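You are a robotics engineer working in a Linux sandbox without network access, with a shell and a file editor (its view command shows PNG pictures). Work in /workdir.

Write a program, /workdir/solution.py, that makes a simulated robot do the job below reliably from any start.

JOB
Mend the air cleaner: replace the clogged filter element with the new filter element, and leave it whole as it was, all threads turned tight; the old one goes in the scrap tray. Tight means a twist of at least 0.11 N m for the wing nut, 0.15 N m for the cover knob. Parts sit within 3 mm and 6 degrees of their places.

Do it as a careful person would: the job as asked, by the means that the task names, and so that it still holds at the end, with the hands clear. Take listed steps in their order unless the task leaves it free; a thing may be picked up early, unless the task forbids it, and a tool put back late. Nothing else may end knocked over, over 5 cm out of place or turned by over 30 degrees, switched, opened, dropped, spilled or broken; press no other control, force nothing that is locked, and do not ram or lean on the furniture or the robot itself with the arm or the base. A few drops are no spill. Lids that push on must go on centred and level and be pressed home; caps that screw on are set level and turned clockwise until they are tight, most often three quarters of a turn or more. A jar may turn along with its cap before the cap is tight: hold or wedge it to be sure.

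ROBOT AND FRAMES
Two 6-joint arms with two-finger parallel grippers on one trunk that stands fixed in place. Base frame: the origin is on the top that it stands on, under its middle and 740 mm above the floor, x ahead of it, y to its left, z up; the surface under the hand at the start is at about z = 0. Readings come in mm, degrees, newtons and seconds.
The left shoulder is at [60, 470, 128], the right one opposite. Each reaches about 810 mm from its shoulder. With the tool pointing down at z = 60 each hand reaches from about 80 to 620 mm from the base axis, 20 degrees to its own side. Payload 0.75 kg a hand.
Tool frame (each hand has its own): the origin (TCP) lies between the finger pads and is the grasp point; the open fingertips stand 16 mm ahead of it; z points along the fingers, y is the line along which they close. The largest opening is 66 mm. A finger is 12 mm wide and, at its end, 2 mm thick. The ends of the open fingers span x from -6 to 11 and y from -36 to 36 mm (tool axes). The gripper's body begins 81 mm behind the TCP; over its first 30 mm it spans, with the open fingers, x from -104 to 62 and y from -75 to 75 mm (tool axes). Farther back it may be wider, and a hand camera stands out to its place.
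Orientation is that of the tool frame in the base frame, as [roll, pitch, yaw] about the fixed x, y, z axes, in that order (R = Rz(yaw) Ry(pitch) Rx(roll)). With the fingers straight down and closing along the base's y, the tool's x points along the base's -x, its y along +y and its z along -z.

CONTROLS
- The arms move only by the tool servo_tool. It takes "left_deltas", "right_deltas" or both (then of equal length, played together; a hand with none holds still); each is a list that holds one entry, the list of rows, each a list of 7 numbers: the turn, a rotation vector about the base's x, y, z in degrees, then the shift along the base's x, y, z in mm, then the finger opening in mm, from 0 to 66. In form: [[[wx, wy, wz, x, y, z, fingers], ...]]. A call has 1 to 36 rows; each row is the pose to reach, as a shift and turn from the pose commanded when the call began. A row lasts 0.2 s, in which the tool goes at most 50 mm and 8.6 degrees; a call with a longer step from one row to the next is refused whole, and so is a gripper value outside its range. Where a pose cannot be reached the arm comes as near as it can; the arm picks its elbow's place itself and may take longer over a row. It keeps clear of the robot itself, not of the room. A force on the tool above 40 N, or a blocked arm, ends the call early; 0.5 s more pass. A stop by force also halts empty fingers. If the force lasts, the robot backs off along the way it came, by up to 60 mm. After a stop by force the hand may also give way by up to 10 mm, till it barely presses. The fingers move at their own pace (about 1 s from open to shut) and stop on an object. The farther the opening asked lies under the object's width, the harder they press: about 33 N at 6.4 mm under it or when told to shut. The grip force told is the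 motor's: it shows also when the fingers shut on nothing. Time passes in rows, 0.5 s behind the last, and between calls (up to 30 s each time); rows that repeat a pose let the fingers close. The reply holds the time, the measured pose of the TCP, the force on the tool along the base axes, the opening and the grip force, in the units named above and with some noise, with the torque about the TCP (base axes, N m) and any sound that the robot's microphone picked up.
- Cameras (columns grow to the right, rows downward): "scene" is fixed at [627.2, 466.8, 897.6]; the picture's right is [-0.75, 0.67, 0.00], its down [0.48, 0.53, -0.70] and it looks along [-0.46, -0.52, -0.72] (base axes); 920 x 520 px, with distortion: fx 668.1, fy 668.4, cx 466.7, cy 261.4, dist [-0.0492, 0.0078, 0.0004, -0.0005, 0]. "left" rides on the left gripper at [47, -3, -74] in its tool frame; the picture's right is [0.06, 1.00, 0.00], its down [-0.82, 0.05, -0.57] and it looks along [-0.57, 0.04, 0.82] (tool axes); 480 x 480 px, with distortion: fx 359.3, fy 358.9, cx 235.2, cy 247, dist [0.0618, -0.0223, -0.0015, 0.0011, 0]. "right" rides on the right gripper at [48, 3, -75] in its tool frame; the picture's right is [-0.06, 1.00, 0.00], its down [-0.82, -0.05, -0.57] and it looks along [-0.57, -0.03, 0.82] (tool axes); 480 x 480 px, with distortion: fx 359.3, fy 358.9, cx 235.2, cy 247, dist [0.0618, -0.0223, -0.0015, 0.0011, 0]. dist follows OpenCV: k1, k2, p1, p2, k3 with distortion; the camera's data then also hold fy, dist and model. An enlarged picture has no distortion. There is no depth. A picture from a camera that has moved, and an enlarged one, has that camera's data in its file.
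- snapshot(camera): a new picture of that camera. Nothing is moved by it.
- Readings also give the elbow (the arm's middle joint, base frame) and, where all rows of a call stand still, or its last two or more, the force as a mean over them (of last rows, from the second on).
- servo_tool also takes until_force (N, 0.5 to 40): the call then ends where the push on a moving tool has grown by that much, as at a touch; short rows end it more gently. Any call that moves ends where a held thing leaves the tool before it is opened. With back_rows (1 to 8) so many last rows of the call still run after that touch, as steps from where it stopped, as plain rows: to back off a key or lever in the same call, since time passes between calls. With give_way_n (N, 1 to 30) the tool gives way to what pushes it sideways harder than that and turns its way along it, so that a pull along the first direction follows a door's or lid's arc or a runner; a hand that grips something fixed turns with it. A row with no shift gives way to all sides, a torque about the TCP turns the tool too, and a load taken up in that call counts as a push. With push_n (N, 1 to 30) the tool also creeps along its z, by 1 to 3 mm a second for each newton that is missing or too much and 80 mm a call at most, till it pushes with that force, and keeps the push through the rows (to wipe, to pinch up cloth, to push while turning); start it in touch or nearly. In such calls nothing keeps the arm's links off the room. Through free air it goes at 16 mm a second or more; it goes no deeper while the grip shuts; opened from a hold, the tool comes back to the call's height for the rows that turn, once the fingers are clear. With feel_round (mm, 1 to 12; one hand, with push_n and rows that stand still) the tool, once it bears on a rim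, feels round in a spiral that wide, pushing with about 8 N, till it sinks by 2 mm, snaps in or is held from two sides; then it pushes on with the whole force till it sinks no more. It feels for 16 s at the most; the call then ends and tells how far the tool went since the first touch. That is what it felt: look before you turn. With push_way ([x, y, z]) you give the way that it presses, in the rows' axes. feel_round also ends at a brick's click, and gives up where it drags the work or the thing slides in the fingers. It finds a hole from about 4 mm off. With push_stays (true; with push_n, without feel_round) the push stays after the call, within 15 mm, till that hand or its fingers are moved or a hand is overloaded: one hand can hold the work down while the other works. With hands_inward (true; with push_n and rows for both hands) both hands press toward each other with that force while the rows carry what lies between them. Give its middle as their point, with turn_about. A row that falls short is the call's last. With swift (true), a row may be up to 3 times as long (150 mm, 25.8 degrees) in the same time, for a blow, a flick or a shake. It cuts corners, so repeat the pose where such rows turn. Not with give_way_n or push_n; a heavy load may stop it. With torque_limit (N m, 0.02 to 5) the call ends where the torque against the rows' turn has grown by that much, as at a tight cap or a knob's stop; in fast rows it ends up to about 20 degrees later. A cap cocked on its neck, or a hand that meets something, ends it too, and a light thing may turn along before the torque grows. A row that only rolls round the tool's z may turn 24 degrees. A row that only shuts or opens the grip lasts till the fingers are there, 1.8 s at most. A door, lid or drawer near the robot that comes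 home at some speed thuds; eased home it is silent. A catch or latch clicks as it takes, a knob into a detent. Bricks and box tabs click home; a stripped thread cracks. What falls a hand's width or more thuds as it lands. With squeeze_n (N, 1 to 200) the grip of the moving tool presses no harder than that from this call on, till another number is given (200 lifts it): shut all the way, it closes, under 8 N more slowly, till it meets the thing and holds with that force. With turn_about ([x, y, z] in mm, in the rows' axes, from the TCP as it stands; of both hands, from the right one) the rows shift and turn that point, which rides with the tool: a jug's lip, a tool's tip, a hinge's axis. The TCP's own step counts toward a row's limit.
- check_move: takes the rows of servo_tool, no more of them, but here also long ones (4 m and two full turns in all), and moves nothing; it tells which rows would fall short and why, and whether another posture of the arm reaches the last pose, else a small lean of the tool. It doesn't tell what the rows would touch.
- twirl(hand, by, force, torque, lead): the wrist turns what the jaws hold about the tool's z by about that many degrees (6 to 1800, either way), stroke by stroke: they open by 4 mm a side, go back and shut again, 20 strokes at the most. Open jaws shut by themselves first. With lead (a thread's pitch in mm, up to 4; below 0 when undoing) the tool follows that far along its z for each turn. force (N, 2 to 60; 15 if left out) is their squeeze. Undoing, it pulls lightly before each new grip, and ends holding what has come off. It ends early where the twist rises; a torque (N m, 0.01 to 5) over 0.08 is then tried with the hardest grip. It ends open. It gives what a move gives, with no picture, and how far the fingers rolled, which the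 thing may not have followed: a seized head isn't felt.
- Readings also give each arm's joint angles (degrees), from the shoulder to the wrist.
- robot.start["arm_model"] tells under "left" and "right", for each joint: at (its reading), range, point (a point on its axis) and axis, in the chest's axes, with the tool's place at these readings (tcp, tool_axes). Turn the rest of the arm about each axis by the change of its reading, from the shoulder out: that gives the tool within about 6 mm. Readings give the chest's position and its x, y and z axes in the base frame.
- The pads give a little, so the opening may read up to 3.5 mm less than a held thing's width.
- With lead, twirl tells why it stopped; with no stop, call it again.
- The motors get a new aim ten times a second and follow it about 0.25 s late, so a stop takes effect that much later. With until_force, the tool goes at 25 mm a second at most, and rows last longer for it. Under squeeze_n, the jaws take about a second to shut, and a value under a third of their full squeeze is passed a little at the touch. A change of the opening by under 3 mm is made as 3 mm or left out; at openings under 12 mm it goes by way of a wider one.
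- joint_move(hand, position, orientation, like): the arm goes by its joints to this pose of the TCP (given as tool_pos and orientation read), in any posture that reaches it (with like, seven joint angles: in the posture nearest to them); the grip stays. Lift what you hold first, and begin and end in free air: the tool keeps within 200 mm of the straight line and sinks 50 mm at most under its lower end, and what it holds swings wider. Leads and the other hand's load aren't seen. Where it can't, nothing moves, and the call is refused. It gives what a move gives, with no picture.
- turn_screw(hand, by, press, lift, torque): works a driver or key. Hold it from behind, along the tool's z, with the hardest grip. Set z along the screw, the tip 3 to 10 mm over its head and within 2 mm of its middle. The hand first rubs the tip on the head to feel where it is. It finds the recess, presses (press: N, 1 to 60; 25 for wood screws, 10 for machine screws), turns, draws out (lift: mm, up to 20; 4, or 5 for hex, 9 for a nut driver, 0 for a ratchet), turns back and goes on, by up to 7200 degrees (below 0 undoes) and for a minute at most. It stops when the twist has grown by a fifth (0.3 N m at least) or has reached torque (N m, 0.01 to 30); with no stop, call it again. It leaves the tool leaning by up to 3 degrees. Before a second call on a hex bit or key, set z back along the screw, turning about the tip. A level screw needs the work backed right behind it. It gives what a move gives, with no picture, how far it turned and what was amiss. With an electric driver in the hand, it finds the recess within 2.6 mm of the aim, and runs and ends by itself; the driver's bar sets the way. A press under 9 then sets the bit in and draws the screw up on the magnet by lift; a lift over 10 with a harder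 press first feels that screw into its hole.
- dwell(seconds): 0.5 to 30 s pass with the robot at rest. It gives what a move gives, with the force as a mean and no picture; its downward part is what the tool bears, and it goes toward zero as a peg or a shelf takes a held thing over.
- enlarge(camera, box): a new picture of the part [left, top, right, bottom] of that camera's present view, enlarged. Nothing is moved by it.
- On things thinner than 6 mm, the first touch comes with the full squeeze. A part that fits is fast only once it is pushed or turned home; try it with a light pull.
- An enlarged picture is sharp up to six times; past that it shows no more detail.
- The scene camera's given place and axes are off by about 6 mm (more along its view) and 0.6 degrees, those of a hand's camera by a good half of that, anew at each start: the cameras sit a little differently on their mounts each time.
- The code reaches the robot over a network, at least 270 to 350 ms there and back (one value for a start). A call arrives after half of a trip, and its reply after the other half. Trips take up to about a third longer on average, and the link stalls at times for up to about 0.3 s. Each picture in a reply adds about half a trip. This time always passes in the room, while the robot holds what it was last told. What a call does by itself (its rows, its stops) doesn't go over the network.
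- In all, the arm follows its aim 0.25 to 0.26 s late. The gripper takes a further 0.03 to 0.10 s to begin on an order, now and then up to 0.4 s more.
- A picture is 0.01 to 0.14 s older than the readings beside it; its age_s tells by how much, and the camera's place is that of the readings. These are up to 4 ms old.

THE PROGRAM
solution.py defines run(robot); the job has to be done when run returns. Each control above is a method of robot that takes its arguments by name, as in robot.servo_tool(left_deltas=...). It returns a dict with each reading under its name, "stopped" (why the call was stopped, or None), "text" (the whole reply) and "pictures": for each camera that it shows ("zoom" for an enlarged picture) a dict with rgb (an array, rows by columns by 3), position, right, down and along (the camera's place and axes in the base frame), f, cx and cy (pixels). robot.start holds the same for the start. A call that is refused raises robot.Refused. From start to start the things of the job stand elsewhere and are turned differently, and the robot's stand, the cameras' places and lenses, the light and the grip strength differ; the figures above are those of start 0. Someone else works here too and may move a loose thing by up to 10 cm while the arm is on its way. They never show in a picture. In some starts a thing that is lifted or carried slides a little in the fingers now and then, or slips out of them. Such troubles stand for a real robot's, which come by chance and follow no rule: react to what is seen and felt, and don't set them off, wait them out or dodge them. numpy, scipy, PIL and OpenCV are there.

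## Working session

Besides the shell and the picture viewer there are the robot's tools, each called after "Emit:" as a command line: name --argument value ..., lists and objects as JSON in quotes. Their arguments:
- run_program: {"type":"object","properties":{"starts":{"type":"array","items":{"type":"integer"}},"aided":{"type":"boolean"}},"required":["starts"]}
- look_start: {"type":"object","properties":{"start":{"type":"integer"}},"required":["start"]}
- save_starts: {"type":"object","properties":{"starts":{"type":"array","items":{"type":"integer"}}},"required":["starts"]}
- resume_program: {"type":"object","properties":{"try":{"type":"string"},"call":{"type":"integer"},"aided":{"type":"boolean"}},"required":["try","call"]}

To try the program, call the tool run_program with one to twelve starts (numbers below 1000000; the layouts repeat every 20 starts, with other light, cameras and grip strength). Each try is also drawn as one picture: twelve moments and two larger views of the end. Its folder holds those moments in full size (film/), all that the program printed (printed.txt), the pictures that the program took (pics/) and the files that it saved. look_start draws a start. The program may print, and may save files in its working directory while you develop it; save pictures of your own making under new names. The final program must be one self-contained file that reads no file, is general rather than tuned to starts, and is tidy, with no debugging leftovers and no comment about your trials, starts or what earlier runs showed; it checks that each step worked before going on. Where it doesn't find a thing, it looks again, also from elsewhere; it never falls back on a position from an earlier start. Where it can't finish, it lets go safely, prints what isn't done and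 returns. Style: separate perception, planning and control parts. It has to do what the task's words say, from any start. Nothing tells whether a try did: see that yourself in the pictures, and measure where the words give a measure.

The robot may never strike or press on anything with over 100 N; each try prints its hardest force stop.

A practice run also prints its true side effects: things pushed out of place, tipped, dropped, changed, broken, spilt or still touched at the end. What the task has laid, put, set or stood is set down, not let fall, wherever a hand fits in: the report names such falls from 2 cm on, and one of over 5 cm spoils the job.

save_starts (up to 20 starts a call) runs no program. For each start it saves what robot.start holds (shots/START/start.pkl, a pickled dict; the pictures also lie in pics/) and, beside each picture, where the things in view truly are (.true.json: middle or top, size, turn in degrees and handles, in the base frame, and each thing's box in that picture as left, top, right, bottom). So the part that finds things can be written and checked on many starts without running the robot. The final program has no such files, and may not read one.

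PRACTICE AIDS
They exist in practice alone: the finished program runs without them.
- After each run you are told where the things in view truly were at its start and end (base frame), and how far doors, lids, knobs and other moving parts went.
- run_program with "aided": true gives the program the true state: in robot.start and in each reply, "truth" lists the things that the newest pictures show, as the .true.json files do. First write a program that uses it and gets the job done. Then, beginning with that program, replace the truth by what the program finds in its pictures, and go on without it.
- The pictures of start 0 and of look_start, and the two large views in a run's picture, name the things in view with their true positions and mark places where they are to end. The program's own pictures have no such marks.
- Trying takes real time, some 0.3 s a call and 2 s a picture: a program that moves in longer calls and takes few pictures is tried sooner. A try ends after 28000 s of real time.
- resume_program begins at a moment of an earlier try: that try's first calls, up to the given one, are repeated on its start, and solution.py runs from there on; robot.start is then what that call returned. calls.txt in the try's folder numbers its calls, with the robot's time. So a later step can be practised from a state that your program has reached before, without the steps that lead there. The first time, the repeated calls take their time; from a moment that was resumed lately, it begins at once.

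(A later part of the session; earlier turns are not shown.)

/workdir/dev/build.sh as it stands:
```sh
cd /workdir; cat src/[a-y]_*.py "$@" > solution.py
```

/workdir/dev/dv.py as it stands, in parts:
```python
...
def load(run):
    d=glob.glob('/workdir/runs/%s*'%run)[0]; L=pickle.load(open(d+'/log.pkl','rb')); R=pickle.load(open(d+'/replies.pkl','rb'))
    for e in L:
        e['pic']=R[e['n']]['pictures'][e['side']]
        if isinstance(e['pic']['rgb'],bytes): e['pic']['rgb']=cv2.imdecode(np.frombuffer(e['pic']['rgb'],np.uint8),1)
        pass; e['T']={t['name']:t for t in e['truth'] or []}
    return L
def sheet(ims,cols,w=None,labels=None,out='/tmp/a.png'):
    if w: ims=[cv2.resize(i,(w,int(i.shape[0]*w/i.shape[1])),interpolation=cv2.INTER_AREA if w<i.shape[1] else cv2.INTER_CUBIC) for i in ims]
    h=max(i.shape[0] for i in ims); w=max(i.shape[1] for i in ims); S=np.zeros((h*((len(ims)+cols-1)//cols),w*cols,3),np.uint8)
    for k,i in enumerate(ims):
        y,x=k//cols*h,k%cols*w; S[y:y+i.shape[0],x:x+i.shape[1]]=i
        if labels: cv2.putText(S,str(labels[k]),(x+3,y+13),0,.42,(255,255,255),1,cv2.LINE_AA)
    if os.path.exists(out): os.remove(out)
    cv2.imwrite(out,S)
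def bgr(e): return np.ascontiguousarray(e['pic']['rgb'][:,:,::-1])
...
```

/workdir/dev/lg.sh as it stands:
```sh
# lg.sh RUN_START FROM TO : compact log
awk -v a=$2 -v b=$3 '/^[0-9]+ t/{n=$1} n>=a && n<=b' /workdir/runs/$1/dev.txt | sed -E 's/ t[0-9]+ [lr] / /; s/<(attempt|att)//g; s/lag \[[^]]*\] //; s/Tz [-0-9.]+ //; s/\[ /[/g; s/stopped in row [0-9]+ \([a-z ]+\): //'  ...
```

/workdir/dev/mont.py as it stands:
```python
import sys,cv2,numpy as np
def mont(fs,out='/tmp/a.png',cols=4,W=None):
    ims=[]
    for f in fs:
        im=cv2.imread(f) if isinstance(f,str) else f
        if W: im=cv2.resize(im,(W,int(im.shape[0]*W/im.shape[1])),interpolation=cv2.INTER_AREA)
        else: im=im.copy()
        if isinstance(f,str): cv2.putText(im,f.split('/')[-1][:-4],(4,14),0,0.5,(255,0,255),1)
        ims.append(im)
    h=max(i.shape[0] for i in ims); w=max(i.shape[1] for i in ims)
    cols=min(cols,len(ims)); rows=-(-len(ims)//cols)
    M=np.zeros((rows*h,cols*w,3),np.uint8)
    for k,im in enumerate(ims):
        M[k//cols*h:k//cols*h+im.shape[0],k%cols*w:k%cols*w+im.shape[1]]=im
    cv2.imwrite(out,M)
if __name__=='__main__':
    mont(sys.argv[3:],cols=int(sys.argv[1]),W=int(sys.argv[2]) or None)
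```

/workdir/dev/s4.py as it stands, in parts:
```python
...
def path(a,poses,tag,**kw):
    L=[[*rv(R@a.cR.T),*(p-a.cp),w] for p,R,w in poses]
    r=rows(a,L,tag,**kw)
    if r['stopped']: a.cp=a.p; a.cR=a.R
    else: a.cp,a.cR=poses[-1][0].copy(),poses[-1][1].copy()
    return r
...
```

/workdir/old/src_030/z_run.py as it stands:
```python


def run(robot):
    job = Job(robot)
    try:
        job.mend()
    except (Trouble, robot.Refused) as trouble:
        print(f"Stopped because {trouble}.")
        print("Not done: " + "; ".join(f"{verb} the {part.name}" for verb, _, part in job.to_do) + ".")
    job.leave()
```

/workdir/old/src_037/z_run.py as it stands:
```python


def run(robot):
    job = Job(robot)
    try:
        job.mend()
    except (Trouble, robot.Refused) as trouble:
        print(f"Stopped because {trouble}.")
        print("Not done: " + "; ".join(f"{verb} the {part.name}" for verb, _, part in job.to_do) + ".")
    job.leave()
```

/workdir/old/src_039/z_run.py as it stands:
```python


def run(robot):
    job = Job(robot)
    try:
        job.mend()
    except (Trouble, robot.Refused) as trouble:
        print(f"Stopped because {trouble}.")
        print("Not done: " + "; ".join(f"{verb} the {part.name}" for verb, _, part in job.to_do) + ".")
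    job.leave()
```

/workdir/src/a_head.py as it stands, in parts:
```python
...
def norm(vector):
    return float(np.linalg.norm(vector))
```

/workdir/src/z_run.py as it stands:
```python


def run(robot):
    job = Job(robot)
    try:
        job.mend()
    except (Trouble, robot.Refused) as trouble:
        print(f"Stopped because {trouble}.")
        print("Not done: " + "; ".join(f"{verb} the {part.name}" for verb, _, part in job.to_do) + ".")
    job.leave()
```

```bash
cd /workdir
sh dev/build.sh src/z_run.py; wc solution.py
```

```text
 1639  9009 76676 solution.py
```

Emit:
run_program --starts '[1001,1008,1013]'

```text
start 1001: the program ran to its end; ended at 1944 s after 1434 calls; force stops 0; side effects: none; picture: runs/041_start1001/film.png
truly, at the start (base frame, mm): new filter element middle [119.0, -272.0, 23.0], turned 6.0 degrees; air cleaner cover middle [220.0, -120.0, 68.0], turned 90.0 degrees; cover knob middle [220.0, -120.0, 121.0], turned 90.0 degrees; scrap top [100.0, 150.0, 4.0], turned 90.0 degrees
truly, at the end (base frame, mm): air cleaner cover middle [220.0, -119.0, 68.0], turned 90.0 degrees; cover knob middle [220.0, -120.0, 121.0], turned -159.0 degrees; clogged filter element middle [100.0, 151.0, 27.0], turned 90.0 degrees; scrap top [100.0, 150.0, 4.0], turned 90.0 degrees; scrap tray middle [100.0, 150.0, 15.0], turned 90.0 degrees

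start 1008: the program ran to its end; ended at 1704 s after 1212 calls; force stops 0; side effects: none; picture: runs/041_start1008/film.png
truly, at the start (base frame, mm): new filter element middle [313.0, 246.0, 23.0], turned 17.0 degrees; air cleaner cover middle [230.0, 70.0, 68.0], turned -90.0 degrees; cover knob middle [230.0, 70.0, 121.0], turned -90.0 degrees; scrap top [350.0, -200.0, 4.0], turned -90.0 degrees; scrap tray middle [350.0, -200.0, 15.0], turned -90.0 degrees; leaflet middle [563.0, 10.0, 133.0], turned -92.0 degrees
truly, at the end (base frame, mm): air cleaner cover middle [229.0, 70.0, 68.0], turned -90.0 degrees; cover knob middle [230.0, 70.0, 121.0], turned -91.0 degrees; clogged filter element middle [349.0, -199.0, 27.0], turned -90.0 degrees; scrap top [350.0, -200.0, 4.0], turned -90.0 degrees; scrap tray middle [350.0, -200.0, 15.0], turned -90.0 degrees

start 1013: the program ran to its end; ended at 1846 s after 1226 calls; force stops 0; side effects: none; picture: runs/041_start1013/film.png
truly, at the start (base frame, mm): new filter element middle [251.0, 271.0, 23.0], turned -35.0 degrees; air cleaner cover middle [130.0, -30.0, 68.0], turned -90.0 degrees; cover knob middle [130.0, -30.0, 121.0], turned -90.0 degrees; scrap top [250.0, -300.0, 4.0], turned -90.0 degrees; leaflet middle [461.0, -89.0, 133.0], turned -79.0 degrees; scrap tray middle [250.0, -300.0, 15.0], turned -90.0 degrees
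truly, at the end (base frame, mm): air cleaner cover middle [130.0, -31.0, 68.0], turned -90.0 degrees; cover knob middle [130.0, -30.0, 121.0], turned -92.0 degrees; clogged filter element middle [249.0, -299.0, 27.0], turned -90.0 degrees; scrap top [250.0, -300.0, 4.0], turned -90.0 degrees; scrap tray middle [250.0, -300.0, 15.0], turned -90.0 degrees; leaflet middle [461.0, -89.0, 133.0], turned -79.0 degrees
```

```bash
cd /workdir; for d in runs/041_*; do echo $d; cat $d/printed.txt; done; cp solution.py old/final_041.py
```

```text
runs/041_start1001
runs/041_start1008
runs/041_start1013
```

View /workdir/runs/041_start1001/film.png

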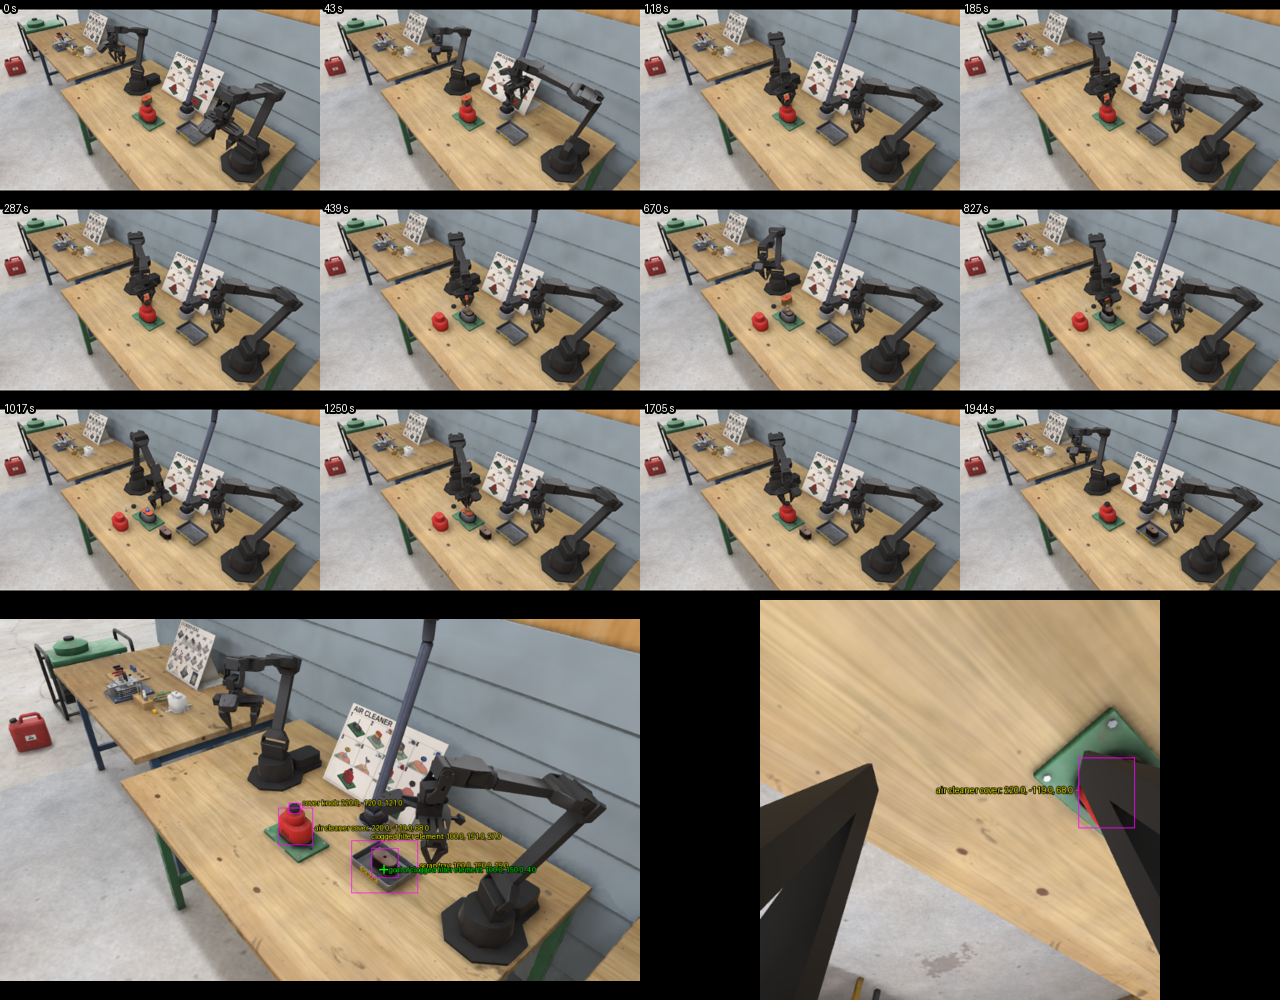

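```bash
cd /workdir; cat > /tmp/v.py <<'E'
import sys; sys.path.insert(0,'/workdir/dev')
from dv import *
ims=[];lab=[]
for run,lo,hi,k in (('040_start2',660,700,1),('040_start5',200,230,2),('040_start6',245,256,2),('040_start6',445,460,1),('040_start7',449,457,2),('040_start17',665,673,1),('039_start211',246,270,3),('039_start206',589,640,4)):
    L=[e for e in load(run) if lo<=e['n']<=hi]
    if run=='039_start206': L=[e for e in L if any('clogged' in n for n in e['T'])]
    for e in L[-k:] if run.startswith('040') else L[:k]: ims.append(bgr(e)); lab.append('%s %d'%(run[4:],e['n']))
sheet(ims,4,330,lab)
E
python /tmp/v.py
```

```text
(no output)
```

View /tmp/a.png

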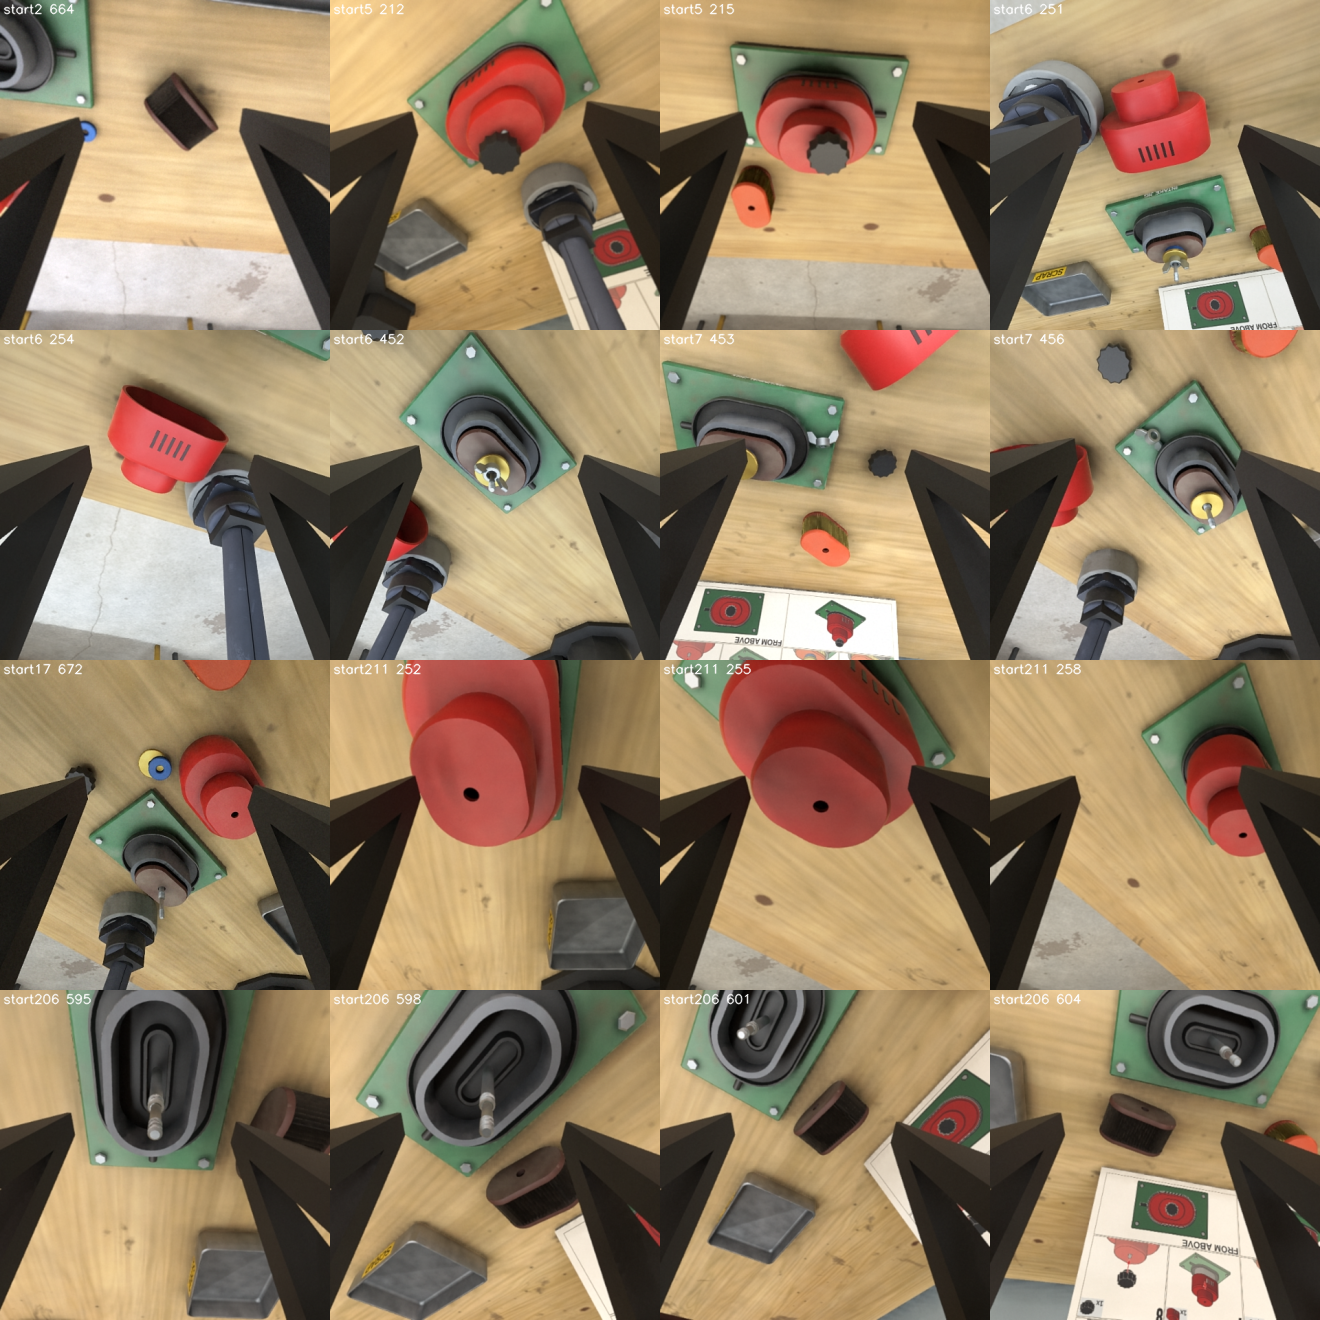

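```bash
cd /workdir; python - <<'E'
import pickle,glob
for run in ('039_start206','039_start211','039_start114'):
    R=pickle.load(open(f'runs/{run}/replies.pkl','rb'))
    for n,r in enumerate(R):
        if r.get('stopped') and 'left the tool' in r['stopped']:
            s='left' if run!='039_start211' else 'right'
            print(run,n,r['stopped'][:150]); print('  before',R[n-1].get(s+'_tool_pos'),'after',r[s+'_tool_pos'],'w',r[s+'_width'],'t',R[n-1].get('time'),r['time']); print('  ',[l for l in r['text'].split('\n') if 'ound' in l or 'thud' in l])
E
cat runs/039_start206/calls.txt | sed -n 586,591p | cut -c1-250
```

```text
039_start206 589 stopped in row 5 (left hand): the held thing left the tool; the commanded pose is now the measured one
  before [236.4, 70.3, 176.5] after [318.3, 19.8, 191.4] w 0.0 t 870.6 876.0
   []
039_start206 696 stopped in row 1 (left hand): the held thing left the tool; the commanded pose is now the measured one
  before [233.8, 69.4, 63.4] after [233.7, 69.3, 63.6] w 50.3 t 1055.8 1057.2
   []
039_start211 246 stopped in row 5 (right hand): the held thing left the tool; the commanded pose is now the measured one
  before [223.8, -15.5, 207.9] after [283.6, -70.4, 219.5] w 0.0 t 367.4 373.8
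   []
039_start114 580 stopped in row 1 (right hand): the held thing left the tool; the commanded pose is now the measured one
  before [214.5, 377.5, 290.2] after [214.5, 377.5, 290.2] w 66.0 t 859.9 861.8
   []
039_start114 581 stopped in row 1 (right hand): the held thing left the tool; the commanded pose is now the measured one
  before [214.5, 377.5, 290.2] after [214.5, 377.5, 290.2] w 66.0 t 861.8 863.2
   []
039_start114 1165 stopped in row 4 (left hand): the held thing left the tool; the commanded pose is now the measured one
  before [170.8, 60.0, 52.8] after [171.2, 59.0, 94.1] w 0.0 t 1742.4 1744.7
   []
586 868.4 s servo_tool
587 869.5 s servo_tool
588 870.6 s servo_tool
589 876.0 s servo_tool
590 877.0 s servo_tool
591 878.3 s servo_tool
```

```bash
cd /workdir; sh dev/lg.sh 040_start0 436 470 200 | tail -32; echo; sh dev/lg.sh 040_start17 673 700 200 | tail -22
```

```text
436 relax<release [110.6 -127.2 160.6] h95 tl0.8 F [2 7 -1] w 0.0  
437 grip<release [110.6 -126.7 162. ] h95 tl1.3 F [2 10 1] w 66.0  
439 travel<fly<view_from [149.3 -139.2 228.3] h75 tl1.7 F [-2 -8 -5] w 66.0  
440 ANCHOR moved [2.5 1. -6.2 -1.2 0.5 -0.2] adrift False lag [-0.27 0.06 -0.69 0.25 0.11 -0.36]
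443 travel<fly<view_from [222.2 -113.4 219.6] h145 tl0.1 F [-4 -9 -4] w 66.0  
446 travel<fly<view_from [104.9 -81.2 220.5] h5 tl0.1 F [-1 -10 -4] w 66.0  
FELL wing nut [-0. 0.] z [91.0, 109.0] tilt 0 call 448
449 travel<fly<approach [168.6 -76.9 145.1] h-80 tl0.2 F [0 0 4] w 49.9  
450 hover<approach<grasp_to_turn [169.5 -76.3 137.1] h-80 tl0.1 F [0 1 4] w 49.9  
451 hover<approach<grasp_to_turn [169.3 -75.6 130.7] h-80 tl0.1 F [0 0 4] w 49.9  
452 hover<approach<grasp_to_turn [168.9 -75.7 123.3] h-80 tl0.1 F [0 1 4] w 49.9  
SEE wing nut sight_on_stud<see_on_stud c0.80 s0.78 v0.95 [170.1 -74.9 89.9] moved [0.7 0.4 -1.1 -0. 0.1 9.1] ERR [0.7 0.4 -1.4] yaw -0.9 tilt 0.1/0
455 grip<grasp_to_turn<unscrew [168.6 -75.6 121.3] h-80 tl0.2 F [0 2 4] w 23.0  
456 glide<grasp_to_turn<unscrew [169.4 -74.6 117.3] h-81 tl0.1 F [0 0 4] w 23.0  
457 glide<grasp_to_turn<unscrew [169.3 -75.2 112.8] h-81 tl0.1 F [0 1 5] w 23.0  
458 glide<grasp_to_turn<unscrew [169.1 -76. 109.8] h-81 tl0.1 F [2 1 4] w 23.0  
459 grip<grasp<grasp_to_turn [170.5 -76.1 109.5] h-81 tl0.2 F [-1 -2 5] w 15.1  
460 roll<unscrew [168.3 -70.4 109.9] h-29 tl1.0 F [1 6 0] w 21.1 the arm was blocked; the commanded pose is now the measured one 
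!!! TROUBLE unscrew the hand was stopped while it turned the wing nut
FAILED the hand was stopped while it turned the wing nut

674 hover<approach<grasp_on_stud [106.8 91.6 122.5] h-90 tl0.2 F [0 -2 5] w 54.0  
675 hover<approach<grasp_on_stud [106.8 92.5 114.2] h-90 tl0.2 F [0 -2 5] w 54.0  
676 hover<approach<grasp_on_stud [108.7 92.1 107.1] h-90 tl0.3 F [-1 -2 4] w 54.0  
SEE clogged filter element sight_on_stud<see_on_stud c0.98 s0.90 v1.00 [107.6 91.6 25.4] moved [-0.3 -0.5 -0.6 0.2 0. 0.6] ERR [-0.3 0.4 -0.6] yaw 0.6 tilt 0.2/0
679 glide<grasp_on_stud [108.2 92. 99.4] h-90 tl0.2 F [0 0 4] w 54.0  
680 glide<grasp_on_stud [107.3 91.5 93.6] h-90 tl0.4 F [0 -3 4] w 54.0  
681 glide<grasp_on_stud [108.2 91.2 90.7] h-90 tl0.3 F [0 -1 3] w 54.0  
682 glide<grasp_on_stud [107.6 91.9 86.3] h-90 tl0.4 F [0 -2 5] w 54.0  
683 glide<grasp_on_stud [107.9 92. 83.1] h-90 tl0.3 F [0 -1 3] w 54.0  
684 glide<grasp_on_stud [107.5 91.2 82. ] h-90 tl0.4 F [1 -1 5] w 54.0  
685 glide<grasp_on_stud [108. 91.3 79.8] h-90 tl0.4 F [1 -2 4] w 54.0  
686 relax<grasp_on_stud [108. 91.7 79.4] h-90 tl0.2 F [0 -3 -1] w 54.0  
SEE clogged filter element sight_on_stud<see_on_stud c0.97 s0.91 v0.95 [108. 91.3 25.1] moved [0.1 -0.9 -0.9 -0.1 -0.1 0.5] ERR [0.1 0.2 -0.9] yaw 0.5 tilt 0.2/0
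689 grip<grasp<grasp_on_stud [107.6 91.3 79.6] h-90 tl0.4 F [1 -6 1] w 44.4  
690 glide<lift_off [107.8 93.3 86.1] h-90 tl0.2 F [0 -1 -8] w 44.4  
691 glide<lift_off [107.6 92.4 94.7] h-90 tl0.3 F [0 0 -8] w 44.4  
692 glide<lift_off [107.1 91.8 103.6] h-90 tl0.4 F [1 -3 -5] w 44.4  
693 glide<lift_off [107.7 93.4 111.5] h-90 tl0.6 F [0 -1 -7] w 44.4  
694 glide<lift_off [107.5 92.7 120.1] h-90 tl0.4 F [0 0 -6] w 44.4  
695 glide<lift_off [107.5 91.5 128.9] h-90 tl0.5 F [0 -1 -7] w 45.1  
!!! TROUBLE play<play<glide<lift_off the clogged filter element left the fingers
FAILED the clogged filter element left the fingers
```

```bash
cd /workdir; python - <<'E'
import glob,re,numpy as np
from collections import defaultdict
D=defaultdict(list); W=defaultdict(list)
for f in sorted(glob.glob('runs/0[34][0-9]_*/dev.txt')):
    run=f.split('/')[1]
    if int(run[:3])<36: continue
    n=0; lastw=None; lastfn=''
    for l in open(f):
        m=re.match(r'(\d+) t\d+ [lr] (\S+) .* w ([\d.]+)',l)
        if m:
            n=int(m[1]); w=float(m[3]); fn=m[2]
            if 'grasp' in fn and fn.startswith('grip<grasp<'): w0=w; held=True
            elif 'release' in fn: held=False
            elif locals().get('held') and abs(w-lastw)>0.45 and 'roll' not in fn and 'wind' not in fn and not lastfn.startswith('grip'): W[run].append((n,fn[:22],lastw,w))
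            lastw=w; lastfn=fn
        m=re.match(r'SEE (.*) see_held<(\w+) c([\d.]+) s([\d.]+).*moved \[([^\]]*)\]',l)
        if m and float(m[4])>.55:
            v=np.array(m[5].split(),float); D[m[1]].append(v)
            if abs(v[2])>2.5 or np.linalg.norm(v[:2])>3 or np.linalg.norm(v[3:5])>5: print(run,n,m[1],m[2],v)
for k,v in D.items(): v=np.array(v); print(k,len(v),'sd',v.std(0).round(1),'mean',v.mean(0).round(1))
for k,v in W.items(): print(k,v[:6])
E
```

```text
036_start10 813 new filter element slide_on [ 0.1 -6.6  0.7 -9.2 -0.1 -0.1]
036_start10 924 new filter element slide_on [ 0.1 -5.7  0.5 -7.9 -0.1 -0. ]
036_start10 1277 sealing washer slide_on [-0.   1.1  1.   5.   0.5  1.9]
036_start10 1384 wide washer slide_on [ 0.  -0.  -1.1  6.7  0.1  1.2]
036_start10 1411 wide washer slide_on [-0.1  0.4  1.7  6.7  0.2  2. ]
036_start10 1508 wide washer slide_on [ 0.1  0.3 -0.9 12.4 -0.8 10.9]
036_start10 1537 wide washer slide_on [ 0.   0.6 -0.2  7.4  1.2  2.7]
036_start10 1587 wide washer slide_on [ 0.4 -4.7 -3.2  0.1 -0.   1.9]
036_start10 1638 wing nut slide_on [  0.1   0.8  -2.9  -0.1  -0.1 -24.2]
036_start12 624 new filter element slide_on [ 0.  -6.1  0.7 -8.3  0.   0.1]
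036_start12 817 wide washer slide_on [ 0.2 -0.3 -1.   5.2  0.   1.1]
036_start12 842 wide washer slide_on [0.1 0.1 0.9 6.2 0.2 0.2]
036_start12 858 wide washer slide_on [ 0.5 -2.4 -3.7  0.2 -0.  -0.2]
036_start17 571 new filter element slide_on [-0.   1.  -5.7  0.7 -0.   0.1]
036_start17 571 new filter element slide_on [-0.   0.8 -5.8  0.3 -0.   0.1]
036_start17 747 wide washer slide_on [ 0.   0.6  1.6  5.6 -0.   0.5]
036_start18 608 new filter element slide_on [-0.   1.  -4.7 -0.4  0.   0.1]
036_start18 608 new filter element slide_on [ 0.   1.2 -4.7 -0.1  0.   0.1]
036_start18 623 new filter element slide_on [-0.1 -4.8  0.7 -6.1 -0.   0. ]
036_start18 861 new filter element slide_on [-0.1 -5.7  1.  -8.   0.1 -0.2]
036_start19 408 wing nut set_down [-0.   1.5  2.8 -0.   0.1 -8.3]
036_start19 574 new filter element slide_on [ 0.   8.9  1.1 12.7 -0.1  0. ]
036_start19 682 new filter element slide_on [ 0.  -0.2 -4.7  1.7 -0.   0.1]
036_start19 682 new filter element slide_on [ 0.1 -1.1 -5.3  0.4 -0.1 -0.1]
036_start19 698 new filter element slide_on [-0.1  9.4  0.6 12.6 -0.   0.1]
036_start19 966 wing nut slide_on [ -0.1   0.   -3.    0.2   0.1 -25.4]
036_start4 412 wing nut set_down [ 0.   0.8  2.9  0.6 -0.1 -8.4]
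037_start0 255 cover set_down [-0.1  0.4 -3.8  0.6  0.   0.3]
037_start0 255 cover set_down [-0.   0.  -4.   0.  -0.   0.3]
037_start1 755 wide washer slide_on [ 0.2 -0.2  1.  -5.1  0.   0.1]
037_start12 764 wide washer slide_on [-0.1  0.5  1.2  5.3 -0.1  2.3]
037_start18 657 new filter element slide_on [ 0.   0.6 -3.8  0.1  0.   0.1]
037_start18 657 new filter element slide_on [ 0.   0.5 -3.9  0.   0.   0.1]
037_start3 463 wing nut set_down [-0.   2.5  2.8 -0.   0.1 -8.1]
038_start102 494 wing nut set_down [-0.  -3.1  1.6 -0.1 -0.1  0.4]
038_start102 816 wide washer slide_on [ 0.1 -0.3  1.3 -5.  -0.1  0.2]
038_start104 469 wing nut set_down [ 0.1  2.4  2.6 -1.1  0.3 -8.8]
038_start104 469 wing nut set_down [ 0.1  2.9  3.2 -0.  -0.  -8.6]
038_start105 718 sealing washer slide_on [ 0.  -0.3  0.3 -5.3  0.1 -1.6]
038_start108 454 wing nut set_down [ 0.   2.2  2.6 -0.   0.  -9. ]
038_start114 250 cover set_down [ -0.5   1.3 -11.    2.2  -0.1   0.1]
038_start114 250 cover set_down [ -0.5   0.  -11.6   0.1   0.   -0.2]
038_start115 602 clogged filter element set_down [-0.   1.3 -3.6  2.3 -0.   0.2]
038_start115 602 clogged filter element set_down [ 0.   0.1 -4.6  0.2 -0.  -0.1]
039_start114 200 cover knob set_down [-0.  -1.3 -2.7 -1.5 -0.2  7. ]
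039_start114 200 cover knob set_down [ 0.  -1.  -2.9 -0.  -0.   7.1]
039_start206 1104 cover slide_on [ 0.3  0.  -3.7  0.3  0.   0.5]
039_start206 1104 cover slide_on [ 0.3 -0.2 -3.6 -0.  -0.   0.4]
039_start212 450 wing nut set_down [ 0.1  1.9  2.6  0.3 -0.  -8.6]
039_start219 468 wing nut set_down [  0.1   2.2   2.8  -0.1   0.  -20.9]
039_start219 662 new filter element slide_on [-0.   0.5 -5.9  0.6  0.   0.1]
039_start219 662 new filter element slide_on [-0.   0.3 -6.   0.3  0.   0.1]Traceback (most recent call last):
  File "<stdin>", line 14, in <module>
TypeError: unsupported operand type(s) for -: 'float' and 'NoneType'
```

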